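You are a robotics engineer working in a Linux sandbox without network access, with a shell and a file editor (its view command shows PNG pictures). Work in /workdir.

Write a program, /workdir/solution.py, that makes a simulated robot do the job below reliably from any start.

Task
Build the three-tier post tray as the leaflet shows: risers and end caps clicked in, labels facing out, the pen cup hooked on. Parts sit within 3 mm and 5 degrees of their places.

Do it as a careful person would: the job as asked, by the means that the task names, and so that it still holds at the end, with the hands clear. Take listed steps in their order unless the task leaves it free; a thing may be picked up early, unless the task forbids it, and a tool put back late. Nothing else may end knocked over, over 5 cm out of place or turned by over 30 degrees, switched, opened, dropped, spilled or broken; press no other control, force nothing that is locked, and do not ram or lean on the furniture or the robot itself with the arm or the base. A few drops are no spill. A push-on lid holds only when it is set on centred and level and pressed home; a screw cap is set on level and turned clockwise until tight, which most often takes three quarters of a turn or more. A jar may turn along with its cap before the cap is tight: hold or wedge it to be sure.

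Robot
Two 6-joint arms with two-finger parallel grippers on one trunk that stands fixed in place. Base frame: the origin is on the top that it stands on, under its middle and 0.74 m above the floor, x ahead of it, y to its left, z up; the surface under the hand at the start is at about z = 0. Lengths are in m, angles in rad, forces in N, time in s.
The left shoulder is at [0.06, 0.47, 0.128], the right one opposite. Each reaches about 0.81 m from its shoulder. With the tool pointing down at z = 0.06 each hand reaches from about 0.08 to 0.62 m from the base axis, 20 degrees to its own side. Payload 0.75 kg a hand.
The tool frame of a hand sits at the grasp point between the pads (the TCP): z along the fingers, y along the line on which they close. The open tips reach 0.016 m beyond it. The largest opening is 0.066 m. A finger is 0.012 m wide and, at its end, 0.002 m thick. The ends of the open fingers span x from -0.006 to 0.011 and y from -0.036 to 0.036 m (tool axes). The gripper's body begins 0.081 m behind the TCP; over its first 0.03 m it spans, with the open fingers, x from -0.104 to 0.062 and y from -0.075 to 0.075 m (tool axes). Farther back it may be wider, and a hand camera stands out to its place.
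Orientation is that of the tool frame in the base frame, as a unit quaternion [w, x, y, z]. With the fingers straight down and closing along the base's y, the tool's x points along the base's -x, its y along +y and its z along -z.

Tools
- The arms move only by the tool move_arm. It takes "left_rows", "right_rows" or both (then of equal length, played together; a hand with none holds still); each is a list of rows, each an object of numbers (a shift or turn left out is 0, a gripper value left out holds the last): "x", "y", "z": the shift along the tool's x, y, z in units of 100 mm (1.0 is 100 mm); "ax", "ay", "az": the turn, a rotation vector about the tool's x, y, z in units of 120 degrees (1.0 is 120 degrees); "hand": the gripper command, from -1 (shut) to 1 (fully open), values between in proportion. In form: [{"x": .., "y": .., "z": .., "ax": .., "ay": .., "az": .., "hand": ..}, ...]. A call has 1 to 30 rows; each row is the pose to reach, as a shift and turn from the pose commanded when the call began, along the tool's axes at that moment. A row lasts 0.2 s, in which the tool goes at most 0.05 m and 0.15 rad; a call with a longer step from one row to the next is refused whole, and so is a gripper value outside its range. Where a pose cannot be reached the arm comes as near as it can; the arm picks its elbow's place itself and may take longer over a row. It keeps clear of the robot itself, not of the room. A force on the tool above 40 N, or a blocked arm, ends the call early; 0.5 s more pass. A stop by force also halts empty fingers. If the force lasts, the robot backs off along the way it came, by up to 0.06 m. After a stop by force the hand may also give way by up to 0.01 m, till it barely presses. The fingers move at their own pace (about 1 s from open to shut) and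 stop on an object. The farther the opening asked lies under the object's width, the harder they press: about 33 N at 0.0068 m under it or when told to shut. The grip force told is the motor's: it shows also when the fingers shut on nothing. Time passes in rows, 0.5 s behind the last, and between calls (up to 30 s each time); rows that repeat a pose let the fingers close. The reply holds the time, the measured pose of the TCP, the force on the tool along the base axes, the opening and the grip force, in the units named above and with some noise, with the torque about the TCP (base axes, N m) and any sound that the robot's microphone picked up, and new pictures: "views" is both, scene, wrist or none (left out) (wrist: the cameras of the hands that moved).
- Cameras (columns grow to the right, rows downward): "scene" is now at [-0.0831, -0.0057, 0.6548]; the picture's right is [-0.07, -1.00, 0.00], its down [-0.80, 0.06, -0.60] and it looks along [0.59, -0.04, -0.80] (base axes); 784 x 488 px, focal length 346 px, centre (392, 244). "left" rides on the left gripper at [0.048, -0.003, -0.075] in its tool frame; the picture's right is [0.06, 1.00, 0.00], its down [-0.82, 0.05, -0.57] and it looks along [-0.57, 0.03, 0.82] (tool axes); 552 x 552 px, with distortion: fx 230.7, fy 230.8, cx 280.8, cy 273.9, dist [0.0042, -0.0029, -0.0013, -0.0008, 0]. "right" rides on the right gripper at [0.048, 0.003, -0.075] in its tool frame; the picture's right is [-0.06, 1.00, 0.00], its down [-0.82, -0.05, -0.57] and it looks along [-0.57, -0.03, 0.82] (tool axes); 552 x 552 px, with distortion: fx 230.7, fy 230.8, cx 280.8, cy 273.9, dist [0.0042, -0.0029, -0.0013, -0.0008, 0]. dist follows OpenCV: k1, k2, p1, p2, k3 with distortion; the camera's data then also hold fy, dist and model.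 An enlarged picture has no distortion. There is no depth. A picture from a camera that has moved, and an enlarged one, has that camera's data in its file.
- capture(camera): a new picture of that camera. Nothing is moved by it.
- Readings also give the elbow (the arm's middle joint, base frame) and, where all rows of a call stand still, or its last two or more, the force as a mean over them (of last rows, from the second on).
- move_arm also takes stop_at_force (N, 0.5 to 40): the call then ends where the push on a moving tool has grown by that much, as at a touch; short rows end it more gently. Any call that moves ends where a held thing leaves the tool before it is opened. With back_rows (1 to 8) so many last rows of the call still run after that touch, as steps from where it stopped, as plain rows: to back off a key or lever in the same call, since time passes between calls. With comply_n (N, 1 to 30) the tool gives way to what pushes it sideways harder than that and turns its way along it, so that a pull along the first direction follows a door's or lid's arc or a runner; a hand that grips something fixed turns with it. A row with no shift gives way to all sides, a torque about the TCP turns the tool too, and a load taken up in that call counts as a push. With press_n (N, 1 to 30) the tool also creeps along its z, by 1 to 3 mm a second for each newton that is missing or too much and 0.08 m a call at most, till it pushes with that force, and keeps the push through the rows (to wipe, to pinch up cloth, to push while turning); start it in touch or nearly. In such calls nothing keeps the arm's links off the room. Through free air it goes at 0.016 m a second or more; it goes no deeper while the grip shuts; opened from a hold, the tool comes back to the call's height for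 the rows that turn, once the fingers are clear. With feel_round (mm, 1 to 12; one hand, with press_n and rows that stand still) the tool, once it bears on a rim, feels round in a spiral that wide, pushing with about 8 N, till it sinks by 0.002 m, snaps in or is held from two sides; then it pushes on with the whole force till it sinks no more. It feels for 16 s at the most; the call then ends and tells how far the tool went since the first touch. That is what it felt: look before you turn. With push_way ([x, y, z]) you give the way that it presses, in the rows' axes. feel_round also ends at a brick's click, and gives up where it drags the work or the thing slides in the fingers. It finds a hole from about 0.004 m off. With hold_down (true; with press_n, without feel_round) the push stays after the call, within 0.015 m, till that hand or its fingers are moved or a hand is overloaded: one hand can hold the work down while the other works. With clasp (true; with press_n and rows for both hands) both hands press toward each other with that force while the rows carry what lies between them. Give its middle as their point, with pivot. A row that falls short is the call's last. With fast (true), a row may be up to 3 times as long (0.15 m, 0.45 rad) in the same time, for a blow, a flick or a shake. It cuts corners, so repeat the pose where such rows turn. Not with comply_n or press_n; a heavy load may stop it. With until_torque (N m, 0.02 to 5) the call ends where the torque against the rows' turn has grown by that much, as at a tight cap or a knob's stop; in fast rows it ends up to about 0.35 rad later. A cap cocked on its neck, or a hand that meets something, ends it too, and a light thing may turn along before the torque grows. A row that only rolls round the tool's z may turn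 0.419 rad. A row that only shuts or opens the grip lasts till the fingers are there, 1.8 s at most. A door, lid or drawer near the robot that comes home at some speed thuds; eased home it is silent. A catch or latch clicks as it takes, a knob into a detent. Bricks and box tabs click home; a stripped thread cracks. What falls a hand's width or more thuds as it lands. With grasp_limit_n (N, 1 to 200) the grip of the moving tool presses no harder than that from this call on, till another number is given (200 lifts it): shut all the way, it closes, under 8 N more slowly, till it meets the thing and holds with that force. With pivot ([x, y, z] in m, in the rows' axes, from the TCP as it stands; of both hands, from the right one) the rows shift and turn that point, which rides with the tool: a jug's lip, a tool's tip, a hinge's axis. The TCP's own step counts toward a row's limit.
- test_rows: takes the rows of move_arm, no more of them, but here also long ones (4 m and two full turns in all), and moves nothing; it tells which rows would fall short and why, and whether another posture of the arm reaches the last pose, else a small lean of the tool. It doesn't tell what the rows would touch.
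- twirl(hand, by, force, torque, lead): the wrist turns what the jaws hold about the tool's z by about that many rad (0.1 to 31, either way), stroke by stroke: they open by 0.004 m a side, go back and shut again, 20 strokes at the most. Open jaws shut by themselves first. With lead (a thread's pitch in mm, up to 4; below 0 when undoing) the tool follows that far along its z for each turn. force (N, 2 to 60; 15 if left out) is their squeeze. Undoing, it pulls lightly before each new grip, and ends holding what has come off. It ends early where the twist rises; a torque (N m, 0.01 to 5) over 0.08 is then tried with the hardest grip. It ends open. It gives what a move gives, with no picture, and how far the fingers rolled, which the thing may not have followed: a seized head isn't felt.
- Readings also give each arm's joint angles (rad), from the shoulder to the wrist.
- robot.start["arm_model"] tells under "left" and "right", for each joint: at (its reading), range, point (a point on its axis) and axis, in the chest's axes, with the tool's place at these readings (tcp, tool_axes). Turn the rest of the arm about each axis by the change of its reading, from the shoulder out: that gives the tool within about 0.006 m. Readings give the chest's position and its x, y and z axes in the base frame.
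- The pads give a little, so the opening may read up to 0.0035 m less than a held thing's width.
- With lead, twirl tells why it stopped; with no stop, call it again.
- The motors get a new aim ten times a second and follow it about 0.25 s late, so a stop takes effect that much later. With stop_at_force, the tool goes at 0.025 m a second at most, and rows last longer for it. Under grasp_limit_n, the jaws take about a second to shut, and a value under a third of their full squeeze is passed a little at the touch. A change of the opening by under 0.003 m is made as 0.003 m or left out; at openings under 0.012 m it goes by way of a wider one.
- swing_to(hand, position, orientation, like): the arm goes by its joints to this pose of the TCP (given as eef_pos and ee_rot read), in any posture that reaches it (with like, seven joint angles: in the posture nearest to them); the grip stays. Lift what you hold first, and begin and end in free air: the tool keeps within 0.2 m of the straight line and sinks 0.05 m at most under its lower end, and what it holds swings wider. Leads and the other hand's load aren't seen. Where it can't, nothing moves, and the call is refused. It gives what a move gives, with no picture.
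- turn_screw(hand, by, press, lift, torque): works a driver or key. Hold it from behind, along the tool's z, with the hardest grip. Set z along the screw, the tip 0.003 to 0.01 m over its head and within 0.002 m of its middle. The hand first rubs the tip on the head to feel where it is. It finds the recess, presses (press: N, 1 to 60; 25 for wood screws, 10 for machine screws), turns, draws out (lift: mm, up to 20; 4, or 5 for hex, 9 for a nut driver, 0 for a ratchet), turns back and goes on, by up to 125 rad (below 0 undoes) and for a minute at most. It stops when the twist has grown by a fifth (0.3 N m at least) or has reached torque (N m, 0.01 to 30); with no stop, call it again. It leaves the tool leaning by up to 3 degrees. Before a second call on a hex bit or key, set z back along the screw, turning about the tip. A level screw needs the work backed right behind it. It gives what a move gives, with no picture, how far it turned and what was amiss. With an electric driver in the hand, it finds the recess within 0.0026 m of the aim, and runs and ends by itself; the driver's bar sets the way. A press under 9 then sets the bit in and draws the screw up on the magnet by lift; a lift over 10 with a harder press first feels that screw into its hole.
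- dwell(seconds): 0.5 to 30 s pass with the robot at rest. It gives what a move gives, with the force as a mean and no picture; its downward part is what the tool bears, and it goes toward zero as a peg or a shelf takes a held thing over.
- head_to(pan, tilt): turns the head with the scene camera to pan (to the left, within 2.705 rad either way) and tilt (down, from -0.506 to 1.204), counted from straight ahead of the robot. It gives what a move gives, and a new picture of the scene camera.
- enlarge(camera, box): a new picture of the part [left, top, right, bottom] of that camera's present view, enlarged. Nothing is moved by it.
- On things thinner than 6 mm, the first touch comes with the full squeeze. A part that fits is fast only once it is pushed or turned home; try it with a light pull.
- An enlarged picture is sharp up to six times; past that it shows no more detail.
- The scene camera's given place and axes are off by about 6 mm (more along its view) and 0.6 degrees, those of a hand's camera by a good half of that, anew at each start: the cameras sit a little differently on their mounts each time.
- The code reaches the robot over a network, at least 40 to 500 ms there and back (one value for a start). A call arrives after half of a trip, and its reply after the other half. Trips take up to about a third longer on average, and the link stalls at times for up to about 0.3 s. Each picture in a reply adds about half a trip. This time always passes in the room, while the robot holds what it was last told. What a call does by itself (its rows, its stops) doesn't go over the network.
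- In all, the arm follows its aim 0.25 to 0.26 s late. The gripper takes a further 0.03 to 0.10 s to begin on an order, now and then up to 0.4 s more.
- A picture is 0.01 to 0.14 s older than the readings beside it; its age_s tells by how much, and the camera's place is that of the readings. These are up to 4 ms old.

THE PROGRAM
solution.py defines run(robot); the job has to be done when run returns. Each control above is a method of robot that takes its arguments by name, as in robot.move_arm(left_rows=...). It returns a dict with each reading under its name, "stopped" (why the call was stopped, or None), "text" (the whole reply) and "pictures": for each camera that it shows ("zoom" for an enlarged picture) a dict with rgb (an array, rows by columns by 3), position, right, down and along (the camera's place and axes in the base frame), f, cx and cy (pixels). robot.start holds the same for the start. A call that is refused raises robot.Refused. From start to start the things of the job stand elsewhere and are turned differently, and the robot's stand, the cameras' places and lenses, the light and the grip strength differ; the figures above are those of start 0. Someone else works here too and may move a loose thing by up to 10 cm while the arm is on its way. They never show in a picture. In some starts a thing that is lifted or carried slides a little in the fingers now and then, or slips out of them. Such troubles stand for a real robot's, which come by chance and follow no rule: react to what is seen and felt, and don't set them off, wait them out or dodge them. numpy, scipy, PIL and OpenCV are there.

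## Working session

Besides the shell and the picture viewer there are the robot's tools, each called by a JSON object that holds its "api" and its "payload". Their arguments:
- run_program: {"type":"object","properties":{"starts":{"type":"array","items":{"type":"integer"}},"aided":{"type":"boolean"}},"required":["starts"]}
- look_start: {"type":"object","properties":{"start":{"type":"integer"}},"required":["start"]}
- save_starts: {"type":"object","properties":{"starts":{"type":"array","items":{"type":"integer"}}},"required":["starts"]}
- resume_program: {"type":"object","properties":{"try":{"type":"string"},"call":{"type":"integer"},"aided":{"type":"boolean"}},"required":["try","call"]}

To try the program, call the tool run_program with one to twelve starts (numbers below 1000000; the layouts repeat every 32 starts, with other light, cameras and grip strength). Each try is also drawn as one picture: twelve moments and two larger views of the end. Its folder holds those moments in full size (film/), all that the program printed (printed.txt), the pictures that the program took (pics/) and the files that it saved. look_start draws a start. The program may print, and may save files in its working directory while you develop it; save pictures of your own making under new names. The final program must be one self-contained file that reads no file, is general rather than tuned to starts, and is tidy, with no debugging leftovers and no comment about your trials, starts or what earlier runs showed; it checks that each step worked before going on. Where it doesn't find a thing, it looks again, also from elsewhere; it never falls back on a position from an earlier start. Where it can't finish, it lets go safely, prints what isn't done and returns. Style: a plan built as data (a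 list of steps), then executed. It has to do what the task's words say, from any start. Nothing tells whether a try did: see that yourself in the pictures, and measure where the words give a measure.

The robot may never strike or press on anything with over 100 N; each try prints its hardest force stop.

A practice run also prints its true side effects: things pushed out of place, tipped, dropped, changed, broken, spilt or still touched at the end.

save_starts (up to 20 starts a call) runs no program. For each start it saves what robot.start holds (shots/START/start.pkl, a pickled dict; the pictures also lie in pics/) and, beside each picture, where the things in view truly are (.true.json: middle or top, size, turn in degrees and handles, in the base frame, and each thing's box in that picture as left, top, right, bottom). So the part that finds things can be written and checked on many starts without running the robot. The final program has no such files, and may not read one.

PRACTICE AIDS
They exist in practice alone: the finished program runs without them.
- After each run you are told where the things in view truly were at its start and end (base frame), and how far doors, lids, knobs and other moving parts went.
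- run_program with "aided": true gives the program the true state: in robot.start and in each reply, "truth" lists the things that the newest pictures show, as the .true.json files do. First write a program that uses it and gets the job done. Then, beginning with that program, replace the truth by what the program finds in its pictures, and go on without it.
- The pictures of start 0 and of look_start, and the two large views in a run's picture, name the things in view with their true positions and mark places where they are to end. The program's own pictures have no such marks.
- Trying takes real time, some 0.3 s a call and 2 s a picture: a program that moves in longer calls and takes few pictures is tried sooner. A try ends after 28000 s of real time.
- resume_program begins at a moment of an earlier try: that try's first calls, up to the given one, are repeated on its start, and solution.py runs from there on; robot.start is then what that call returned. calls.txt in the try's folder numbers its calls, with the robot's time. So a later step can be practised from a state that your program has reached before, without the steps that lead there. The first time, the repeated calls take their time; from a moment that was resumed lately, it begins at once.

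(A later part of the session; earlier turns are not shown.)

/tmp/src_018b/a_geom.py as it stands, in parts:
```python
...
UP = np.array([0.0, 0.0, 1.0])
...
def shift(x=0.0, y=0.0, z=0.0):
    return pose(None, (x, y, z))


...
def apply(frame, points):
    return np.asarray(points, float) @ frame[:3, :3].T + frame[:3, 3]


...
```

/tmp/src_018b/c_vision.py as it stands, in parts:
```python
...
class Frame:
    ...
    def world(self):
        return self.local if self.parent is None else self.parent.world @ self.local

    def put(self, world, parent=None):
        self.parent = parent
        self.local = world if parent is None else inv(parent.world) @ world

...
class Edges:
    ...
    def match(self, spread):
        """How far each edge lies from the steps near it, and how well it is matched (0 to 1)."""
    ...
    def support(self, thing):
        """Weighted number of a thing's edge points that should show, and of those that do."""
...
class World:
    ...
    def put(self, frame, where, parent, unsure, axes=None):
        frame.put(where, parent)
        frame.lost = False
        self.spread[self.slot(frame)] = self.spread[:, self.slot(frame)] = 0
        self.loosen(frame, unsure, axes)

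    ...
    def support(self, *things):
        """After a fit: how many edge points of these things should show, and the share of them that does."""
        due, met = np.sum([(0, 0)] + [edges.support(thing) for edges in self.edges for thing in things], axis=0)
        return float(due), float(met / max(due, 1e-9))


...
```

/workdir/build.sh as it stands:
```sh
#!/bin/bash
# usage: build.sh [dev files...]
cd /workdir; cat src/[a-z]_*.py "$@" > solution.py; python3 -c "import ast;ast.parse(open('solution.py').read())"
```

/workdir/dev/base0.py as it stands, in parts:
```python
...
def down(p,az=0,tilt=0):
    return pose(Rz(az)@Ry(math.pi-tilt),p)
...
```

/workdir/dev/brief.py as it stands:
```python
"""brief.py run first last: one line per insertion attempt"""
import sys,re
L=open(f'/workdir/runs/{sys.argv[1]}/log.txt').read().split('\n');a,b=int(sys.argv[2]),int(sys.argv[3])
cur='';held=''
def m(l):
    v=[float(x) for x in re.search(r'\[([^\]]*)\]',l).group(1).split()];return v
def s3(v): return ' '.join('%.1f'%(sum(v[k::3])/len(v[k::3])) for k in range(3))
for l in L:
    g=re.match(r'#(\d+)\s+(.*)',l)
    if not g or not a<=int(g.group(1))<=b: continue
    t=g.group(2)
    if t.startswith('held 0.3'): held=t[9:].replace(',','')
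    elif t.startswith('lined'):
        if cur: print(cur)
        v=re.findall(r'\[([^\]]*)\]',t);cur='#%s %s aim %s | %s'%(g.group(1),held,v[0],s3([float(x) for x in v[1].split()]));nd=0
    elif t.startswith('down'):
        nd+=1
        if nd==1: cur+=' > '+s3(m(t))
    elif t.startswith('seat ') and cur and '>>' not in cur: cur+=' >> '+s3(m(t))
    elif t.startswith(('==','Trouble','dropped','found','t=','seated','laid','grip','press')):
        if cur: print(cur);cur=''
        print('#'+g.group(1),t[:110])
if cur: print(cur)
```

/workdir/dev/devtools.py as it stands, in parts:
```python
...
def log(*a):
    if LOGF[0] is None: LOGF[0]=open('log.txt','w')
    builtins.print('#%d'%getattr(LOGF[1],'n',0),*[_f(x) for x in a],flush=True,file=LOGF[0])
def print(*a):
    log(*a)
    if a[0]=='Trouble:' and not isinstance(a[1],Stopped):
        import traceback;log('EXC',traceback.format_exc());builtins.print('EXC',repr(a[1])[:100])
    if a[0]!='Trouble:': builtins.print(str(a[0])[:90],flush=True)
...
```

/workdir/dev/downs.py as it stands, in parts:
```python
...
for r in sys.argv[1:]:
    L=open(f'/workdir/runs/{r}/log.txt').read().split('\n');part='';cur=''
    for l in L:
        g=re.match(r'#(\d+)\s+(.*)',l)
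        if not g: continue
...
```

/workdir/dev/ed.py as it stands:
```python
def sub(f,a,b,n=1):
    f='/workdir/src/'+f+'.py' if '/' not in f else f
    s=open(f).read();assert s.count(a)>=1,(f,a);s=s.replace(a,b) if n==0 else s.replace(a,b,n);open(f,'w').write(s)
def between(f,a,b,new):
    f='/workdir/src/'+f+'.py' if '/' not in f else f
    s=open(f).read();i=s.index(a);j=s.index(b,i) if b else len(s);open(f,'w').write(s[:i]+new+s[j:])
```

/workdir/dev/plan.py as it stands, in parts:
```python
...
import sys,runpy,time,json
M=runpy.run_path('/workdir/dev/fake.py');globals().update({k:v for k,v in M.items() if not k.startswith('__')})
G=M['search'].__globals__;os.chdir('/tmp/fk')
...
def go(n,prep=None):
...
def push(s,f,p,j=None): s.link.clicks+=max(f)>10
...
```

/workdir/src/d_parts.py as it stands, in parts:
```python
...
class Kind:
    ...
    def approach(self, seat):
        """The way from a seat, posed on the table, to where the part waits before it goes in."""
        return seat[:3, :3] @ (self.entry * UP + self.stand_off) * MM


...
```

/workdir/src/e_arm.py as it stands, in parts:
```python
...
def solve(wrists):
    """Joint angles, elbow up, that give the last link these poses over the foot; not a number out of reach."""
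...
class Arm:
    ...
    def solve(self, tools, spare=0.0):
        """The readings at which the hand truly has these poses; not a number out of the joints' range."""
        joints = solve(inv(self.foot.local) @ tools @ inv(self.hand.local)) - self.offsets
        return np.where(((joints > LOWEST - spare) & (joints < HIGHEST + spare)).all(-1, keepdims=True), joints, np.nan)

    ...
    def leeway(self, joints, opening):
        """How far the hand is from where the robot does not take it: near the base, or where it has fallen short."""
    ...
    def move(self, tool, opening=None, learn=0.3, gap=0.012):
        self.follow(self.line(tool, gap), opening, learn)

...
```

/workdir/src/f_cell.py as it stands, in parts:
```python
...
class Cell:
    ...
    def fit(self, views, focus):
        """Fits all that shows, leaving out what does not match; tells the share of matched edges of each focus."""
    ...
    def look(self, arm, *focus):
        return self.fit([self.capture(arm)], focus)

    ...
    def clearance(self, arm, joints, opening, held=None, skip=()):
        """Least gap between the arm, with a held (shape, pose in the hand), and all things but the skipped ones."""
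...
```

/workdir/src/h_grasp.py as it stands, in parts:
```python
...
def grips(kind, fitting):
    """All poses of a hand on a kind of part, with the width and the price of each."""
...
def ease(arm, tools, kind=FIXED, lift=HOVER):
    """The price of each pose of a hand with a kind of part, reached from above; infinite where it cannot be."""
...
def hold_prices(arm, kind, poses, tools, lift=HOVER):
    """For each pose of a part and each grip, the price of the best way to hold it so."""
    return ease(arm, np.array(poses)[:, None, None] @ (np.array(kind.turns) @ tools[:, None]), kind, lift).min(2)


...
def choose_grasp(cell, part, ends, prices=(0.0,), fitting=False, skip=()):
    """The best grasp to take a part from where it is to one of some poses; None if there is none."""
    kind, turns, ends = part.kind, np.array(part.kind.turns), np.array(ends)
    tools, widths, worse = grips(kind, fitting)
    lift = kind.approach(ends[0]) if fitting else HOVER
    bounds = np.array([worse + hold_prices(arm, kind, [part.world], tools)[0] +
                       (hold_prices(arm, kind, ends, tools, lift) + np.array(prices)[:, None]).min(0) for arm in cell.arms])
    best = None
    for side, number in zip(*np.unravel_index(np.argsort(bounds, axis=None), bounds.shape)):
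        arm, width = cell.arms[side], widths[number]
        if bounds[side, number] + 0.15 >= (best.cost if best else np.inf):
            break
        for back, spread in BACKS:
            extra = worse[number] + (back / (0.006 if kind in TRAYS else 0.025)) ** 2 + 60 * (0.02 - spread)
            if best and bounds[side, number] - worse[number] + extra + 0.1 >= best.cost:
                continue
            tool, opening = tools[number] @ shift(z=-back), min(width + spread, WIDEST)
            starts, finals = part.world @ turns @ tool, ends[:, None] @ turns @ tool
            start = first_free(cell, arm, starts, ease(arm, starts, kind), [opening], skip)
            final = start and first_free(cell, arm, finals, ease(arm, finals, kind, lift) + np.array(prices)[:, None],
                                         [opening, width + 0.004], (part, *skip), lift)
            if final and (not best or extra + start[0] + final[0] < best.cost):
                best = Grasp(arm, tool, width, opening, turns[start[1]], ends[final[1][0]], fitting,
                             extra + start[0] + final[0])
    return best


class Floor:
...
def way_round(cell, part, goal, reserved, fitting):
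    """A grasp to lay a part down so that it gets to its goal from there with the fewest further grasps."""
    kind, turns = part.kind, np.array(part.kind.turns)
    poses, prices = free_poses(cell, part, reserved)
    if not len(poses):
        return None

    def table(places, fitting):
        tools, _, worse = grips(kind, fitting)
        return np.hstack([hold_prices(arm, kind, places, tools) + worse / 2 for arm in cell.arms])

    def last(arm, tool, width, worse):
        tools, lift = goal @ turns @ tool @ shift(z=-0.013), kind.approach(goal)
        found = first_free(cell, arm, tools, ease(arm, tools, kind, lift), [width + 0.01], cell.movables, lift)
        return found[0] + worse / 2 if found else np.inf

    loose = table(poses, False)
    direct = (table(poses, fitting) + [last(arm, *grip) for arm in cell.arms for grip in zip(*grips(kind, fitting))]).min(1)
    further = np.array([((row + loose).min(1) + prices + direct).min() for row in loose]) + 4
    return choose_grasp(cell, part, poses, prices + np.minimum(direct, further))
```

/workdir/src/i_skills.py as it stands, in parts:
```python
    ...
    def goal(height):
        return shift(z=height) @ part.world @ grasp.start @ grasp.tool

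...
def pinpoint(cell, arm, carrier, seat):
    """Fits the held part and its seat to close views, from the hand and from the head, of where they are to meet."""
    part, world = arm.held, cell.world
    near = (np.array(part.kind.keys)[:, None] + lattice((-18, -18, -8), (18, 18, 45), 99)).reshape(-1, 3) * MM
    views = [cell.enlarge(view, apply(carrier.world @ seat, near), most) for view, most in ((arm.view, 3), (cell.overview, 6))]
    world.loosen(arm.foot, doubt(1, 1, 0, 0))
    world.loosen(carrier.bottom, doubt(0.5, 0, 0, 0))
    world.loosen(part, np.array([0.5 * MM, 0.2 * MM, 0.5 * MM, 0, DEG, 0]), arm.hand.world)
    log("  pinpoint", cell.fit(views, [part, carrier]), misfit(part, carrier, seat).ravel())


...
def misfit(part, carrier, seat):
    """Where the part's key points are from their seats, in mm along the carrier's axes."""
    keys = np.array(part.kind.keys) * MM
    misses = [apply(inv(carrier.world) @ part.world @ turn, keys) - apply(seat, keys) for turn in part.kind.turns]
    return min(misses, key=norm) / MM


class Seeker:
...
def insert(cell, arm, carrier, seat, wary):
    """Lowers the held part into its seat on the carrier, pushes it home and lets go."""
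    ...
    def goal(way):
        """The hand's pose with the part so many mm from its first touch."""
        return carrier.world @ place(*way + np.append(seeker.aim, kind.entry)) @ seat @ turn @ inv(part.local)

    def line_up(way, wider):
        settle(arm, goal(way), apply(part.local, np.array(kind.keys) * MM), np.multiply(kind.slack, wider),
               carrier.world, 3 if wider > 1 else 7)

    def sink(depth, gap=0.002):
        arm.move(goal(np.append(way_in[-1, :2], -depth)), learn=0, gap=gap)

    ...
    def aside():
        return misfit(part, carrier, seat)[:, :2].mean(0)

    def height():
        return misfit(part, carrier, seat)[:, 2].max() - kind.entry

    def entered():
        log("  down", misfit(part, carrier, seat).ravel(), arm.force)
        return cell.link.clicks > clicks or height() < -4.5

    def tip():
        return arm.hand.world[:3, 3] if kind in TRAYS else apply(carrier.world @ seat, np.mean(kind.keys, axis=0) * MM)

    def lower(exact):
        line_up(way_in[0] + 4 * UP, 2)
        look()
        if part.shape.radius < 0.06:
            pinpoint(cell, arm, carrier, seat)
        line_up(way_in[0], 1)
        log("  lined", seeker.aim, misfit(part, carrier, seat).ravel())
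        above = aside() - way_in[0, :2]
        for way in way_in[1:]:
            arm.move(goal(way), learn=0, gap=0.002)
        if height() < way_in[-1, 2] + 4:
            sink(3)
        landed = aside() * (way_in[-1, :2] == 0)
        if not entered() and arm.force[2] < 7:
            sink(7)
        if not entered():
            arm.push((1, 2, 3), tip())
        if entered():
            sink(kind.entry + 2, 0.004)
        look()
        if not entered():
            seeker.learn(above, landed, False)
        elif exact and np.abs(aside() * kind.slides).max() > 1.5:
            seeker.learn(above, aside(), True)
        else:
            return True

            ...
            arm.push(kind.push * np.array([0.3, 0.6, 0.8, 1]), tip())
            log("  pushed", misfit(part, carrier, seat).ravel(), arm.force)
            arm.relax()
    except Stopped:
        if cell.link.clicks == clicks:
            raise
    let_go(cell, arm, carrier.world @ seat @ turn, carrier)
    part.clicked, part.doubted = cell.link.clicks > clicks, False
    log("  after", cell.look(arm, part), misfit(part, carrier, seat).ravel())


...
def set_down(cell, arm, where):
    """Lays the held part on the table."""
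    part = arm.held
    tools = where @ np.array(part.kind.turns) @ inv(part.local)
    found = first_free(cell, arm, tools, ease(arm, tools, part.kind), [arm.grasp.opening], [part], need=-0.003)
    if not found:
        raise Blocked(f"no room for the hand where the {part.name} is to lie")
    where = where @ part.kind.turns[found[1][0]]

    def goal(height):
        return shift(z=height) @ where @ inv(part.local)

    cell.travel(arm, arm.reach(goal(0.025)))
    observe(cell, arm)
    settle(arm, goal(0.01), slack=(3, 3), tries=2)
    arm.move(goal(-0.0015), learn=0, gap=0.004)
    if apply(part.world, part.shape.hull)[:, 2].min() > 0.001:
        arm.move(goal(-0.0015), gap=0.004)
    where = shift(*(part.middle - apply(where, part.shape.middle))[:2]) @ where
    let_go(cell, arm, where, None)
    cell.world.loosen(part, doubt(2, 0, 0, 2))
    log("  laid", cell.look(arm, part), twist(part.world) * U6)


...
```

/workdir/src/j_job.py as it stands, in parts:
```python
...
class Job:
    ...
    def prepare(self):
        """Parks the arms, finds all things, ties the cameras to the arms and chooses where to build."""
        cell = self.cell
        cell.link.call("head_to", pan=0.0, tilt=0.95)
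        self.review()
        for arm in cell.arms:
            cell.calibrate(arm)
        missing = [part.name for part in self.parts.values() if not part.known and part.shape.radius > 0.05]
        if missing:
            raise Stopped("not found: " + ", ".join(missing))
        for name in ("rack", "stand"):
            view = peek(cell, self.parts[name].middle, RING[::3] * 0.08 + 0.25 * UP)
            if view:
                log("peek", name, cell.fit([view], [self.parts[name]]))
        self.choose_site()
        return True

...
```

```bash
cd /workdir && cat > /tmp/e.py <<'E'
import sys;sys.path.insert(0,'/workdir/dev')
from ed import *
between('i_skills','''    def lower(exact):''','''        look()
        if not entered():''','''    def feel():
        """Lowers the part gently from where it is lined up, and on if it enters; tells where it came down."""
        for way in way_in[1:]:
            arm.move(goal(way), learn=0, gap=0.002)
            if height() > way[2] + 4:
                return aside() - way[:2]
        sink(3)
        landed = aside() * (way_in[-1, :2] == 0)
        if not entered() and arm.force[2] < 7:
            sink(7)
        if not entered():
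            arm.push((1, 2, 3), tip())
        if entered():
            sink(kind.entry + 2, 0.004)
        return landed

    def lower(exact):
        line_up(way_in[0] + 4 * UP, 2)
        look()
        if part.shape.radius < 0.06:
            pinpoint(cell, arm, carrier, seat)
        line_up(way_in[0], 1)
        log("  lined", seeker.aim, misfit(part, carrier, seat).ravel())
        above, landed = aside() - way_in[0, :2], feel()
''')
sub('i_skills','''    log("  pinpoint", cell.fit(views, [part, carrier]), misfit(part, carrier, seat).ravel())''','''    cell.fit(views, [part, carrier])
    log("  pinpoint", [[e.support(t) for t in (part, carrier)] for e in world.edges], misfit(part, carrier, seat).ravel())''')
sub('i_skills','''    log("  after", cell.look(arm, part), misfit''','''    cell.look(arm, part)
    log("  after", cell.world.support(part), misfit''')
sub('i_skills','''    log("  laid", cell.look(arm, part), twist''','''    cell.look(arm, part)
    log("  laid", cell.world.support(part), twist''')
sub('j_job','''log("peek", name, cell.fit([view], [self.parts[name]]))''','''cell.fit([view], [self.parts[name]])''')
sub('dev/brief.py'.join(['/workdir/','']),"""    elif t.startswith('lined'):""","""    elif t.startswith('pinpoint'): held+=' pre %s pin %s'%(pre,s3([float(x) for x in re.findall(r'\\[([^\\]]*)\\]',t)[-1].split()]))
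    elif t.startswith('lined'):""")
sub('/workdir/dev/brief.py',"""    if t.startswith('held 0.3')""","""    if t.startswith('seat '): pre=s3(m(t))
    if t.startswith('held 0.3')""")
E
python3 /tmp/e.py && ./build.sh dev/devtools.py && mkdir -p /tmp/fk && (OMP_NUM_THREADS=1 timeout 500 python3 dev/plan.py 3 16 2>&1 | tail -8 | cut -c1-600 & OMP_NUM_THREADS=1 timeout 500 python3 dev/plan.py 18 22 2>&1 | tail -8 | cut -c1-600; wait)
```

```text
18 62s <site [-10.0 -5.0 15.0] 0.7923 0.054> LAY-penL4.7 LAY-blaL7.4 greR1.0 blutL0.9 yelR1.2 oratR2.4 redR1.6 divR1.4*2 penL2.2 endL2.0 endL1.6 endL1.4 LAY-endL7.2 endL4.0 <The post tray is built.>
22 63s <site [-5.0 -30.0 10.0] 1.3566 0.0268> LAY-blaL9.2 greR1.0 blutL1.0 LAY-yelR3.8 yelR1.0 oratR1.4 redR1.4 divR1.2*2 penR1.9 endL2.2 endL1.7 endL1.4 endL1.8 <The post tray is built.>
3 59s <site [-5.0 -30.0 10.0] 1.3566 0.0268> LAY-blaR7.1 greR3.0 blutL1.0 yelR1.0 oratR1.4 redR3.6 divR1.2*2 penR2.2 endL2.2 endL1.7 endL1.4 endL1.8 <The post tray is built.>
16 233s <site [-5.0 -30.0 10.0] 2.3566 0.0268> LAY-endL4.8 LAY-blaR7.1 greR1.0 blutL1.0 yelR3.6 oratR1.4 redR1.1 divR1.2*2 penR2.9 endL2.2 endL1.7 endL1.4 LAY-endL5.9*42 <Not done: end cap on the orange tray>
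```

```bash
cd /workdir && cat > /tmp/p16.py <<'E'
import runpy,sys
M=runpy.run_path('/workdir/dev/plan.py',run_name='x');globals().update({k:v for k,v in M.items() if not k.startswith('__')})
class Done(BaseException): pass
_lay=Job.lay;N=[0]
def lay(s,part,grasp,wary):
    if 'cap' in part.name:
        builtins.print('at',G['_f'](part.middle*1e3),'axis',part.world[:3,2].round(2),'->',G['_f'](apply(grasp.end,part.shape.middle)*1e3),grasp.end[:3,2].round(2),grasp.arm.side,grasp.width,round(grasp.cost,2))
        N[0]+=1
        if N[0]>1:
            g=choose_grasp(s.cell,part,[s.goal(part)],fitting=True);builtins.print('  direct',g and g.cost)
        if N[0]>5: raise Done
    _lay(s,part,grasp,wary)
Job.lay=lay
try: go(int(sys.argv[1]))
except Done: pass
E
OMP_NUM_THREADS=1 timeout 500 python3 /tmp/p16.py 16 2>&1 | tail -14 | cut -c1-200
```

```text
at [165.0 25.0 10.0] axis [ 0.98 -0.17 -0.  ] -> [100.0 255.0 10.0] [ 0.26 -0.97  0.  ] left 0.02 4.84
at [99.9 254.9 10.0] axis [ 0.26 -0.97  0.  ] -> [100.0 255.0 10.0] [ 0.26 -0.97  0.  ] left 0.02 5.94
  direct None
at [99.8 255.0 10.0] axis [ 0.26 -0.97  0.  ] -> [100.0 255.0 10.0] [ 0.26 -0.97  0.  ] left 0.02 5.94
  direct None
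at [99.9 255.0 10.0] axis [ 0.26 -0.97  0.  ] -> [100.0 255.0 10.0] [ 0.26 -0.97  0.  ] left 0.02 5.94
  direct None
at [99.8 255.0 10.0] axis [ 0.26 -0.97  0.  ] -> [100.0 255.0 10.0] [ 0.26 -0.97  0.  ] left 0.02 5.94
  direct None
at [99.9 255.0 10.0] axis [ 0.26 -0.97  0.  ] -> [100.0 255.0 10.0] [ 0.26 -0.97  0.  ] left 0.02 5.94
  direct None
```

```bash
cd /workdir && cat > /tmp/p16.py <<'E'
import runpy,sys
M=runpy.run_path('/workdir/dev/plan.py',run_name='x');globals().update({k:v for k,v in M.items() if not k.startswith('__')})
class Done(BaseException): pass
_lay=Job.lay;N=[0]
def lay(s,part,grasp,wary):
    if 'cap' in part.name:
        N[0]+=1
        if N[0]>1:
            cell=s.cell;kind=part.kind;goal=s.goal(part);turns=np.array(kind.turns);lift=kind.approach(goal)
            tools,widths,worse=grips(kind,True)
            for arm in cell.arms:
                a=hold_prices(arm,kind,[part.world],tools)[0];b=hold_prices(arm,kind,[goal],tools,lift)[0]
                for k,(x,y) in enumerate(zip(a,b)):
                    if np.isfinite(x) or np.isfinite(y):
                        r=[]
                        if np.isfinite(x+y):
                          for back in(0,.004,.008,.013):
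                            t=tools[k]@shift(z=-back);S=part.world@turns@t;F=goal@turns@t
                            ps,pf=ease(arm,S,kind),ease(arm,F,kind,lift)
                            j=arm.solve(S[ps.argmin()]);f=arm.solve(F[pf.argmin()])
                            r.append('%.0f/%.0f/%.0f'%(1e3*cell.clearance(arm,j,.03),1e3*arm.leeway(j,.03),1e3*cell.clearance(arm,f,.03,skip=[part])))
                        builtins.print(arm.side,round(k*.1-1.1,1),round(x,1),round(y,1),*r)
            raise Done
    _lay(s,part,grasp,wary)
Job.lay=lay
try: go(int(sys.argv[1]))
except Done: pass
E
OMP_NUM_THREADS=1 timeout 500 python3 /tmp/p16.py 16 2>&1 | tail -50 | cut -c1-200
```

```text
left -1.1 2.2 5.1 -11/59/-18 -7/61/-18 -4/62/-19 0/65/-19
left -1.0 6.6 4.4 -11/71/-18 -7/73/-17 -4/76/-19 0/78/-18
left -0.9 60.9 3.7 -10/84/-18 -7/86/-16 -4/89/-17 -0/92/-18
left -0.8 inf 3.1
left -0.7 inf 2.6
left -0.6 inf 2.1
left -0.5 inf 1.7
left -0.4 inf 1.4
left -0.3 inf 1.1
left -0.2 inf 1.0
left -0.1 inf 0.9
left 0.0 inf 0.9
left 0.1 inf 0.5
left 0.2 inf 0.4
left 0.3 inf 0.3
left 0.4 inf 0.2
left 0.5 inf 0.2
left 0.6 inf 0.3
left 0.7 inf 0.4
left 0.8 inf 0.5
left 0.9 2.2 0.6 -14/93/-1 -17/96/-1 -20/98/-1 -23/101/1
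left 1.0 1.7 0.8 -6/93/-5 -8/95/-4 -10/97/-4 -12/100/-5
left 1.1 1.3 1.0 -6/84/-19 -3/86/-16 -4/88/-17 -6/90/-14
right -1.1 inf 5.1
right -1.0 inf 4.3
right -0.9 2.2 3.7 -18/1000/-20 -17/1000/-19 -16/1000/0 -15/1000/2
right -0.8 1.3 3.1 -20/1000/-1 -21/1000/-0 -21/1000/0 -21/1000/2
right -0.7 1.4 2.5 -45/1000/-0 -46/1000/-0 -47/1000/1 -52/1000/1
right -0.6 inf 2.1
right -0.5 inf 1.7
right -0.4 inf 1.3
right -0.3 inf 1.0
right -0.2 inf 0.8
right -0.1 inf 0.7
right 0.0 inf 0.5
right 0.1 inf 0.4
right 0.2 inf 0.3
right 0.3 inf 0.2
right 0.4 inf 0.2
right 0.5 inf 0.2
right 0.6 inf 0.3
right 0.7 inf 0.4
right 0.8 inf 0.5
right 0.9 4.6 0.6 -18/1000/-1 -17/1000/-1 -16/1000/-1 -15/1000/0
right 1.0 inf 0.8
right 1.1 inf 0.9
```

```bash
cd /workdir && cat > /tmp/e.py <<'E'
import sys;sys.path.insert(0,'/workdir/dev')
from ed import *
sub('h_grasp','''    """The best grasp to take a part from where it is to one of some poses; None if there is none."""''','''    """The best grasp to take a part to one of some poses, where the skipped things will be gone; or else None."""''')
sub('h_grasp','ease(arm, starts, kind), [opening], skip)','ease(arm, starts, kind), [opening])')
between('h_grasp','''    further = np.array(''',None,'''    totals, home, proven = (table([part.world], False) + loose).min(1) + prices + direct, (part.world, part.parent), 0
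    direct += 3
    for index in np.argsort(totals)[:min(30, np.isfinite(totals).sum())]:
        if proven < 4:
            part.put(poses[index])
            onward = choose_grasp(cell, part, [goal], fitting=fitting, skip=cell.movables)
            direct[index], proven = (onward.cost, proven + 1) if onward else (direct[index] + 9, proven)
    part.put(*home)
    further = np.array([((row + loose).min(1) + prices + direct).min() for row in loose]) + 4
    return choose_grasp(cell, part, poses, prices + np.minimum(direct, further))
''')
E
python3 /tmp/e.py && ./build.sh dev/devtools.py && (OMP_NUM_THREADS=1 timeout 560 python3 dev/plan.py 16 12 27 14 5 2>&1 | tail -8 | cut -c1-400 & OMP_NUM_THREADS=1 timeout 560 python3 dev/plan.py 18 24 19 15 21 2>&1 | tail -8 | cut -c1-400; wait)
```

```text
18 70s <site [-10.0 -5.0 15.0] 0.7923 0.054> LAY-penL4.8 LAY-blaL7.4 greR1.0 blutL0.9 yelR1.2 oratR2.4 redR1.6 divR1.4*2 penL2.2 endL2.0 endL1.6 endL1.4 LAY-endL7.4 endL4.0 <The post tray is built.>
24 66s <site [-5.0 -30.0 10.0] 2.3566 0.0268> LAY-yelR2.5 LAY-blaR7.1 greR1.2 blutL1.0 yelR1.0 oratR1.4 LAY-redR13.1 LAY-redR6.3 redR1.0 divR1.2*2 LAY-penR3.5 penR1.9 endL2.2 endL1.7 endL1.4 endL1.8 <The post tray is built.>
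19 67s <site [0.0 -10.0 5.0] 0.2686 0.0459> LAY-blaL1.0 greR1.0 blutL0.9 LAY-yelR14.9 LAY-yelR12.9 LAY-yelR9.6 yelR1.0 oratR1.5 redR1.2 divR1.4 divR1.3 LAY-penR3.8 penR1.9 endL2.1 endL1.7 endL1.4 endL1.5 <The post tray is built.>
15 68s <site [-5.0 0.0 10.0] 0.429 0.0466> LAY-blaL3.3 greR1.1 blutL0.9 yelR1.2 oratR2.2 LAY-redR6.9 redR1.1 divR1.5 divR1.4 LAY-penR7.6 penR2.1 endL2.0 endL1.6 endL1.4 endL1.5 <The post tray is built.>
21 56s <site [0.0 5.0 0.0] 1.1202 0.0537> LAY-yelR2.7 LAY-blaL1.1 greR1.0 blutL0.9 yelR1.0 oratR1.6 redR1.3 divR1.6 divR1.4 penL3.6 endL2.0 endL1.7 endL1.4 endL1.5 <The post tray is built.>
16 66s <site [-5.0 -30.0 10.0] 2.3566 0.0268> LAY-endL5.3 LAY-blaR7.1 greR1.0 blutL1.0 yelR3.6 oratR1.4 redR1.1 divR1.2*2 penR2.9 endL4.0 endL1.7 endL1.4 endL1.5 <The post tray is built.>
12 82s <site [0.0 0.0 0.0] 0.0937 0.057> LAY-blaL1.1 greR1.1 blutL0.9 risL2.2 LAY-yelR7.0 yelR1.1 oratR1.5 redR1.6 divR1.6 divR1.4 penL2.7 endL2.1 endL1.7 endL1.6 LAY-endL7.0 endL3.7 <The post tray is built.>
27 59s <site [0.0 5.0 0.0] 0.1202 0.0537> LAY-blaL1.1 greR1.2 blutL0.9 yelR2.1 oratR1.6 redR1.3 divR1.6 divR1.4 penR4.8 endL2.0 endL1.7 endL1.4 LAY-endL8.4 endL3.7 <The post tray is built.>
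14 73s <site [-5.0 -30.0 10.0] 1.3566 0.0268> LAY-blaR7.1 greR1.0 blutL1.0 LAY-yelR13.9 LAY-yelR13.0 LAY-yelR6.6 yelR1.0 oratR1.4 redR1.1 divR1.2*2 penR4.2 endL2.2 endL1.7 endL1.4 endL1.8 <The post tray is built.>
5 58s <site [-5.0 -30.0 10.0] 1.3566 0.0268> LAY-blaR7.1 greR1.7 blutL1.0 yelR1.1 oratR1.4 redR1.1 divR1.2*2 penR2.4 endL2.2 endL1.7 endL1.4 endL1.8 <The post tray is built.>
```

{"api": "run_program", "payload": {"starts": [33,35,44,14]}}

```text
start 33: the program ran to its end; ended at 955 s after 769 calls; force stops 0; side effects: none; picture: runs/019_start33/film.png
truly, at the start (base frame, m): black bottom tray middle [0.309, 0.105, 0.018], turned -90.0 degrees; blue middle tray middle [0.416, 0.435, 0.016], turned -90.0 degrees; orange top tray middle [0.515, -0.288, 0.016], turned 103.0 degrees; green label middle [0.152, -0.278, 0.014], turned -117.0 degrees; yellow label middle [0.509, -0.087, 0.014], turned 165.0 degrees; red label middle [0.184, -0.043, 0.014], turned 110.0 degrees; white divider middle [0.258, -0.2, 0.027], turned 0.0 degrees; white divider middle [0.289, -0.2, 0.027], turned 0.0 degrees; grey pen cup middle [0.437, 0.124, 0.035], turned -85.0 degrees; silver riser middle [0.283, 0.523, 0.044], turned -90.0 degrees; silver riser middle [0.283, 0.478, 0.044], turned -90.0 degrees; silver riser middle [0.283, 0.433, 0.044], turned -90.0 degrees; silver riser middle [0.283, 0.388, 0.044], turned -90.0 degrees; silver riser middle [0.283, 0.343, 0.044], turned -90.0 degrees; silver riser middle [0.283, 0.298, 0.044], turned -90.0 degrees; silver riser middle [0.235, 0.523, 0.044], turned -90.0 degrees
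truly, at the end (base frame, m): black bottom tray middle [0.267, 0.065, 0.018], turned -18.0 degrees; blue middle tray middle [0.267, 0.066, 0.106], turned -18.0 degrees; orange top tray middle [0.267, 0.067, 0.193], turned -19.0 degrees; green label middle [0.244, -0.009, 0.025], turned -18.0 degrees; yellow label middle [0.241, -0.008, 0.112], turned -18.0 degrees; red label middle [0.242, -0.007, 0.199], turned -19.0 degrees; white divider middle [0.301, 0.055, 0.203], turned -19.0 degrees; white divider middle [0.232, 0.078, 0.203], turned 161.0 degrees; grey pen cup middle [0.391, 0.025, 0.176], turned -19.0 degrees; silver riser middle [0.132, 0.045, 0.063], turned -122.0 degrees; silver riser middle [0.171, 0.163, 0.063], turned -125.0 degrees; silver riser middle [0.364, -0.032, 0.063], turned 162.0 degrees; silver riser middle [0.171, 0.163, 0.15], turned 88.0 degrees; silver riser middle [0.131, 0.046, 0.15], turned 87.0 degrees; black end cap middle [0.131, 0.047, 0.211], turned -79.0 degrees; black end cap middle [0.171, 0.164, 0.211], turned 146.0 degrees
The post tray is built.

start 35: the program ran to its end; ended at 1203 s after 754 calls; force stops 0; side effects: none; picture: runs/019_start35/film.png
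truly, at the start (base frame, m): black bottom tray middle [0.29, -0.05, 0.018], turned -91.0 degrees; blue middle tray middle [0.422, 0.267, 0.016], turned -88.0 degrees; orange top tray middle [0.511, -0.348, 0.016], turned 24.0 degrees; green label middle [0.17, -0.374, 0.014], turned 140.0 degrees; yellow label middle [0.154, -0.131, 0.014], turned 52.0 degrees; red label middle [0.182, -0.51, 0.014], turned 40.0 degrees; white divider middle [0.258, -0.35, 0.027], turned 0.0 degrees; white divider middle [0.289, -0.35, 0.027], turned 0.0 degrees; grey pen cup middle [0.471, -0.087, 0.035], turned -82.0 degrees; silver riser middle [0.283, 0.373, 0.044], turned -90.0 degrees; silver riser middle [0.283, 0.328, 0.044], turned -90.0 degrees; silver riser middle [0.283, 0.283, 0.044], turned -90.0 degrees; silver riser middle [0.283, 0.238, 0.044], turned -90.0 degrees; silver riser middle [0.283, 0.193, 0.044], turned -90.0 degrees; silver riser middle [0.283, 0.148, 0.044], turned -90.0 degrees; silver riser middle [0.235, 0.373, 0.044], turned -90.0 degrees
truly, at the end (base frame, m): black bottom tray middle [0.262, 0.0, 0.018], turned -16.0 degrees; blue middle tray middle [0.262, 0.0, 0.106], turned -15.0 degrees; orange top tray middle [0.262, 0.001, 0.193], turned -15.0 degrees; green label middle [0.242, -0.076, 0.025], turned -16.0 degrees; yellow label middle [0.242, -0.075, 0.112], turned -15.0 degrees; red label middle [0.242, -0.074, 0.199], turned -16.0 degrees; white divider middle [0.298, -0.008, 0.203], turned -15.0 degrees; white divider middle [0.227, 0.011, 0.203], turned -15.0 degrees; grey pen cup middle [0.389, -0.034, 0.176], turned -15.0 degrees; silver riser middle [0.363, -0.092, 0.15], turned -31.0 degrees; silver riser middle [0.128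, -0.027, 0.063], turned -76.0 degrees; silver riser middle [0.161, 0.092, 0.063], turned -108.0 degrees; silver riser middle [0.363, -0.093, 0.063], turned 165.0 degrees; silver riser middle [0.161, 0.093, 0.15], turned -61.0 degrees; silver riser middle [0.128, -0.027, 0.15], turned -61.0 degrees; black end cap middle [0.161, 0.093, 0.211], turned -61.0 degrees
The post tray is built.

start 44: the program ran to its end; ended at 1851 s after 1259 calls; force stops 0; side effects: none; picture: runs/019_start44/film.png
truly, at the start (base frame, m): black bottom tray middle [0.287, 0.048, 0.018], turned -91.0 degrees; blue middle tray middle [0.37, 0.362, 0.016], turned -93.0 degrees; orange top tray middle [0.457, -0.297, 0.016], turned 167.0 degrees; green label middle [0.11, -0.089, 0.014], turned -31.0 degrees; yellow label middle [0.087, -0.35, 0.014], turned -157.0 degrees; red label middle [0.462, -0.057, 0.014], turned -61.0 degrees; white divider middle [0.208, -0.25, 0.027], turned 0.0 degrees; white divider middle [0.239, -0.25, 0.027], turned 0.0 degrees; grey pen cup middle [0.423, 0.131, 0.035], turned -151.0 degrees; silver riser middle [0.233, 0.473, 0.044], turned -90.0 degrees; silver riser middle [0.233, 0.428, 0.044], turned -90.0 degrees; silver riser middle [0.233, 0.383, 0.044], turned -90.0 degrees; silver riser middle [0.233, 0.338, 0.044], turned -90.0 degrees; silver riser middle [0.233, 0.293, 0.044], turned -90.0 degrees; silver riser middle [0.233, 0.248, 0.044], turned -90.0 degrees; silver riser middle [0.185, 0.473, 0.044], turned -90.0 degrees
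truly, at the end (base frame, m): black bottom tray middle [0.255, 0.043, 0.018], turned -24.0 degrees; blue middle tray middle [0.255, 0.044, 0.106], turned -24.0 degrees; orange top tray middle [0.255, 0.045, 0.193], turned -24.0 degrees; green label middle [0.222, -0.028, 0.025], turned -24.0 degrees; yellow label middle [0.222, -0.027, 0.112], turned -24.0 degrees; red label middle [0.224, -0.027, 0.199], turned -24.0 degrees; white divider middle [0.289, 0.03, 0.203], turned -24.0 degrees; white divider middle [0.222, 0.06, 0.203], turned -24.0 degrees; grey pen cup middle [0.375, -0.009, 0.176], turned -24.0 degrees; silver riser middle [0.341, -0.062, 0.15], turned 119.0 degrees; silver riser middle [0.119, 0.036, 0.063], turned 110.0 degrees; silver riser middle [0.169, 0.15, 0.063], turned -129.0 degrees; silver riser middle [0.341, -0.063, 0.063], turned 171.0 degrees; silver riser middle [0.119, 0.037, 0.15], turned -174.0 degrees; silver riser middle [0.169, 0.151, 0.15], turned -145.0 degrees; black end cap middle [0.148, 0.397, 0.013], turned -118.0 degrees
Not done: end cap on the orange tray; end cap on the orange tray

start 14: the program ran to its end; ended at 1038 s after 809 calls; force stops 0; side effects: none; picture: runs/019_start14/film.png
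truly, at the start (base frame, m): black bottom tray middle [0.285, -0.042, 0.018], turned -90.0 degrees; blue middle tray middle [0.416, 0.256, 0.016], turned -89.0 degrees; orange top tray middle [0.488, -0.382, 0.016], turned 73.0 degrees; green label middle [0.165, -0.186, 0.014], turned -101.0 degrees; yellow label middle [0.176, -0.366, 0.004], turned 36.0 degrees; red label middle [0.18, -0.306, 0.014], turned 100.0 degrees; white divider middle [0.258, -0.35, 0.027], turned 0.0 degrees; white divider middle [0.289, -0.35, 0.027], turned 0.0 degrees; grey pen cup middle [0.495, -0.159, 0.035], turned 158.0 degrees; silver riser middle [0.283, 0.373, 0.044], turned -90.0 degrees; silver riser middle [0.283, 0.328, 0.044], turned -90.0 degrees; silver riser middle [0.283, 0.283, 0.044], turned -90.0 degrees; silver riser middle [0.283, 0.238, 0.044], turned -90.0 degrees; silver riser middle [0.283, 0.193, 0.044], turned -90.0 degrees; silver riser middle [0.283, 0.148, 0.044], turned -90.0 degrees; silver riser middle [0.235, 0.373, 0.044], turned -90.0 degrees
truly, at the end (base frame, m): black bottom tray middle [0.271, 0.007, 0.018], turned -16.0 degrees; blue middle tray middle [0.271, 0.007, 0.106], turned -15.0 degrees; orange top tray middle [0.271, 0.007, 0.193], turned -15.0 degrees; green label middle [0.251, -0.068, 0.025], turned -16.0 degrees; yellow label middle [0.25, -0.068, 0.112], turned -15.0 degrees; red label middle [0.249, -0.068, 0.199], turned -15.0 degrees; white divider middle [0.307, -0.002, 0.203], turned -15.0 degrees; white divider middle [0.235, 0.017, 0.203], turned -15.0 degrees; grey pen cup middle [0.397, -0.027, 0.176], turned -15.0 degrees; silver riser middle [0.372, -0.085, 0.15], turned -30.0 degrees; silver riser middle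 [0.405, 0.034, 0.063], turned -61.0 degrees; silver riser middle [0.17, 0.1, 0.063], turned -105.0 degrees; silver riser middle [0.136, -0.02, 0.063], turned -75.0 degrees; silver riser middle [0.371, -0.085, 0.063], turned -179.0 degrees; silver riser middle [0.169, 0.1, 0.15], turned -61.0 degrees; silver riser middle [0.136, -0.02, 0.15], turned -60.0 degrees
The post tray is built.
```

```bash
cd /workdir && cat > dev/sum.py <<'E'
"""sum.py runs..: attempts per part and troubles"""
import sys,re,glob,itertools
for r in [x for a in sys.argv[1:] for x in sorted(glob.glob('/workdir/runs/%s*'%a))]:
    out=[];n=0
    for l in open(r+'/log.txt'):
        g=re.match(r'#(\d+)\s+(.*)',l)
        if not g: continue
        t=g.group(2);w=t.split()
        if t.startswith('== fit'): out.append([w[2][:3]+'T'*(w[3]=='tray'),0,g.group(1)])
        elif t.startswith('== lay'): out.append(['LAY-'+w[2][:3],None,g.group(1)])
        elif t.startswith('lined'):
            k=[o for o in out if o[1] is not None][-1];k[1]+=1
        elif t.startswith('press') and not out[-1][0]=='P': out.append(['P',None,0])
        elif t.startswith('Trouble'): out.append(['<#%s %s>'%(g.group(1),t[9:70].replace('the ','')),None,0])
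        elif t.startswith(('dropped','EXC')): out.append(['<%s>'%t[:30],None,0])
    s=[o[0]+('' if o[1] in(None,1) else '(%d#%s)'%(o[1],o[2])) for o in out]
    s=[k+('*%d'%len(g) if len(g)>1 else '') for k,g in((k,list(g)) for k,g in itertools.groupby(s))]
    print(r.split('/')[-1]+':',' '.join(k for k in s if not re.fullmatch(r'(\w+|LAY-bla)(\*\d+)?',k) or k[0]=='P'))
E
python3 dev/sum.py 019
```

```text
019_start14: ris(2#246) LAY-yel*3 red(2#490) div(2#527) LAY-pen end(2#685) end(3#755)
019_start33: LAY-pen ris(2#122) ris(2#372) end(2#618) end(2#655) end(2#723)
019_start35: gre(0#191) <#207 hand does not get to green label> end(2#624) end(3#696)
019_start44: ris(2#122) ris(2#199) LAY-yel end(0#680) <#682 end cap 4 is not where it was> end(2#729) end(2#777) end(20#817) <#870 end cap 1 does not go in> <#911 end cap 1 does not go in> <#952 end cap 1 does not go in> <#995 end cap 1 does not go in> <#1040 end cap 1 does not go in> <#1042 no room for hand where end cap 1 goes> LAY-end <#1055 end cap 4 is not where it was> LAY-end <#1063 end cap 4 is not where it was> LAY-end <#1078 end cap 4 is not where it was> LAY-end <#1086 end cap 4 is not where it was> LAY-end <#1094 end cap 4 is not where it was> LAY-end <#1102 end cap 4 is not where it was> LAY-end <#1110 end cap 4 is not where it was> LAY-end <#1118 end cap 4 is not where it was> LAY-end <#1126 end cap 4 is not where it was> LAY-end <#1134 end cap 4 is not where it was> LAY-end <#1146 end cap 4 is not where it was> LAY-end <#1156 end cap 4 is not where it was> LAY-end <#1164 end cap 4 is not where it was> LAY-end <#1172 end cap 4 is not where it was> LAY-end <#1180 end cap 4 is not where it was> LAY-end <#1188 end cap 4 is not where it was> LAY-end <#1198 end cap 4 is not where it was> LAY-end <#1206 end cap 4 is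 not where it was> LAY-end <#1214 end cap 4 is not where it was> LAY-end <#1227 end cap 4 is not where it was> LAY-end <#1237 end cap 4 is not where it was> LAY-end <#1247 end cap 4 is not where it was>
```

```bash
cd /workdir && python3 dev/brief.py 019_start44 678 915 | cut -c1-200; python3 dev/brief.py 019_start35 620 760 | cut -c1-200
```

```text
#680 seated 86.4647 0.7789 [0.5 0.3 0.2 0.6 0.3 0.3]
#680 == fit end cap 4 right [-15.6 0.0 13.9 0.0 117.0 0.0] 0.04 3.6394
#682 Trouble: the end cap 4 is not where it was
#729 found end cap 4 False [483.9 -181.8 11.3 91.5 10.4 10.0]
#729 == fit end cap 3 left [-9.9 0.0 20.4 0.0 145.6 0.0] 0.04 1.9976
#737 grip 0.0185 33.0
#753 [[37.5 0.72] [125.23 0.61]] [-0.5 -0.0 0.0 0.0 3.8 -0.0] pre -1.2 0.6 18.7 pin -0.6 0.4 18.0 aim 0.0 0.0 | -1.3 0.2 14.7 > 0.3 -1.5 10.5 >> 0.2 -1.5 11.2
#764 [[37.97 0.8] [126.82 0.62]] [-1.3 0.0 0.6 0.1 5.4 -0.1] pre -0.3 1.3 20.0 pin 0.6 1.0 19.5 aim -0.9 1.4 | -0.3 1.7 13.2 > -0.5 1.4 7.4 >> 1.0 -0.5 1.2
#769 t=981 heard: snap
#776 found end cap 4 True [327.8 -60.4 231.5 152.6 85.2 9.8]
#777 seated 0.0 0.0 [-0.2 -0.0 0.3]
#777 == fit end cap 2 left [-6.8 0.0 22.1 0.0 157.1 0.0] 0.04 1.6516
#784 grip 0.0185 32.6
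#795 [[32.55 0.77] [135.19 0.68]] [-0.3 -0.1 -0.9 0.1 3.8 -0.0] pre -0.1 -1.1 18.2 pin -0.6 -0.8 17.8 aim 0.0 0.0 | 0.1 -0.4 15.5 > 1.4 -0.4 10.8 >> 3.5 -1.5 10.6
#805 [[34.32 0.81] [145.6 0.7]] [-1.9 0.2 -0.1 0.8 8.1 -0.4] pre -0.7 -0.3 20.0 pin -1.4 0.5 20.1 aim -1.1 0.0 | -1.0 0.7 12.3 > -1.0 0.9 8.0 >> 0.7 -0.4 1.0
#810 t=1037 heard: snap
#817 seated 27.3674 0.7307 [-0.3 0.2 0.3]
#817 == fit end cap 1 left [-0.0 0.0 23.5 0.0 180.0 0.0] 0.04 1.5929
#824 grip 0.0185 33.5
#838 [[24.31 0.58] [165.42 0.57]] [8.7 -0.5 -6.2 -0.3 -19.2 -0.0] pre 1.3 0.5 16.6 pin 2.1 0.0 15.6 aim 0.0 0.0 | 0.7 0.4 13.8 > 0.5 0.3 11.4 >> 2.1 0.1 8.9
#848 [[18.0 0.58] [136.77 0.55]] [7.9 -0.6 -3.8 -0.3 -22.9 -0.0] pre -0.9 -0.2 17.1 pin -1.5 -0.1 15.5 aim -0.4 -0.3 | -0.9 -0.2 15.9 > 0.0 -0.6 13.7 >> 0.8 -0.4 15.0
#856 [[18.0 0.6] [139.98 0.55]] [7.9 -0.8 -3.9 -0.3 -22.8 -0.0] pre -2.5 0.9 18.9 pin -3.0 0.9 17.8 aim -1.4 0.6 | -0.9 0.8 14.7 > -0.4 0.1 14.3 >> 1.5 0.2 15.1
#865 [[18.0 0.6] [148.17 0.55]] [8.2 -0.9 -3.9 -0.3 -23.8 -0.0] pre -0.6 2.1 18.0 pin -1.3 2.1 17.1 aim -1.0 1.9 | -2.2 1.3 15.1 > -1.6 0.4 14.9 >> 0.3 0.1 15.1
#870 Trouble: the end cap 1 does not go in
#880 [[18.0 0.67] [150.21 0.59]] [8.3 -0.8 -3.6 -0.3 -24.7 -0.0] pre -0.3 -0.8 18.8 pin -1.2 -0.9 16.4 aim 0.0 0.0 | -0.2 -0.4 14.3 > 0.8 -0.3 12.6 >> 2.9 1.9 12.1
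#889 [[17.0 0.54] [144.52 0.6]] [7.4 -0.7 -2.5 -0.6 -23.3 -0.1] pre 0.0 1.2 17.1 pin -0.9 0.9 16.1 aim -0.7 0.4 | -0.4 1.0 15.3 > 0.6 0.1 12.4 >> 2.6 1.6 10.6
#897 [[17.27 0.58] [131.82 0.64]] [6.7 -0.6 -1.6 -0.7 -21.8 -0.1] pre -1.9 -0.4 18.1 pin -2.7 -0.8 18.1 aim -1.6 0.9 | -1.5 0.2 13.7 > -0.6 -0.7 13.0 >> 0.7 0.2 12.9
#906 [[18.61 0.52] [126.51 0.64]] [6.4 -0.7 -2.1 -0.8 -20.8 -0.1] pre -1.6 2.5 20.2 pin -2.3 2.2 18.0 aim -1.4 1.7 | -1.8 1.1 14.6 > -0.6 0.3 13.8 >> 0.9 1.2 13.2
#911 Trouble: the end cap 1 does not go in
#624 seated 28.8976 0.6959 [0.2 0.0 0.1]
#624 == fit end cap 3 left [-8.4 0.0 21.4 0.0 151.4 0.0] 0.04 1.7424
#631 grip 0.0185 32.7
#641 [[31.8 0.71] [128.26 0.63]] [-0.4 -0.0 0.7 -0.3 4.1 0.1] pre 0.2 -0.7 18.8 pin 0.8 -0.9 17.7 aim 0.0 0.0 | 0.2 -0.4 14.4 > 0.5 -1.0 10.2 >> 0.4 -0.5 11.2
#656 [[34.14 0.74] [134.31 0.64]] [-1.3 -0.2 1.0 -0.7 6.2 0.4] pre 0.8 1.5 17.5 pin 1.2 1.2 16.8 aim -0.3 0.6 | -1.1 1.1 14.4 > 0.3 0.5 9.6 >> -0.1 0.9 1.8
#661 t=1055 heard: snap
#668 seated 27.6429 0.6994 [0.3 0.3 -0.0]
#668 == fit end cap 1 left [-3.5 0.0 23.2 0.0 168.5 0.0] 0.04 1.4322
#675 grip 0.0185 32.9
#684 [[21.81 0.62] [103.69 0.62]] [0.9 0.2 -0.6 -0.0 -0.2 0.0] pre 0.0 0.2 18.3 pin 0.4 -0.3 17.9 aim 0.0 0.0 | 0.4 -0.7 14.9 > 0.1 0.2 8.0 >> 0.2 -0.8 0.9
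#689 t=1105 heard: snap
#696 seated 32.1625 0.5665 [-0.6 0.2 0.5]
#696 == fit end cap 4 left [-8.4 0.0 21.4 0.0 151.4 0.0] 0.04 1.7097
#703 grip 0.0185 32.7
#714 [[26.26 0.77] [124.24 0.57]] [-1.0 0.0 -3.1 0.1 6.2 -0.0] pre -0.7 0.0 19.6 pin -0.3 -0.1 19.8 aim 0.0 0.0 | 0.5 0.0 14.8 > 1.3 -0.4 11.1 >> 1.7 -2.1 10.7
#726 [[25.05 0.75] [121.25 0.59]] [-1.1 -0.2 -3.0 -0.4 6.4 0.3] pre -0.7 0.8 18.6 pin -0.4 0.8 19.0 aim -0.7 0.5 | -1.3 0.5 12.6 > -0.3 -1.0 10.6 >> 0.0 -2.8 10.7
#736 [[25.89 0.59] [120.2 0.57]] [-1.0 -0.3 -3.1 -0.5 6.5 0.3] pre -0.7 2.4 17.8 pin -0.3 2.2 18.0 aim -0.9 1.7 | -0.8 1.9 13.1 > -1.6 1.5 10.3 >> -1.1 1.3 1.5
#741 t=1185 heard: snap
#748 seated 34.836 0.5485 [-0.5 0.3 -0.2]
#749 seated 15.7749 0.8673 [0.2 0.2 0.3 0.2 -0.4 0.4]
#750 seated 15.1326 0.8293 [0.5 0.3 -0.0 0.5 0.3 -0.1]
#751 seated 31.4913 0.7427 [-0.7 -0.1 0.4 -0.7 0.0 0.4]
#752 seated 148.4 0.7616 [0.7 0.4 0.8 0.5 0.4 0.9]
#753 seated 138.0 0.7762 [0.4 0.3 1.2 0.8 0.3 0.9]
#754 seated 75.8205 0.7802 [0.3 -0.2 0.5 0.4 -0.2 0.3]
```

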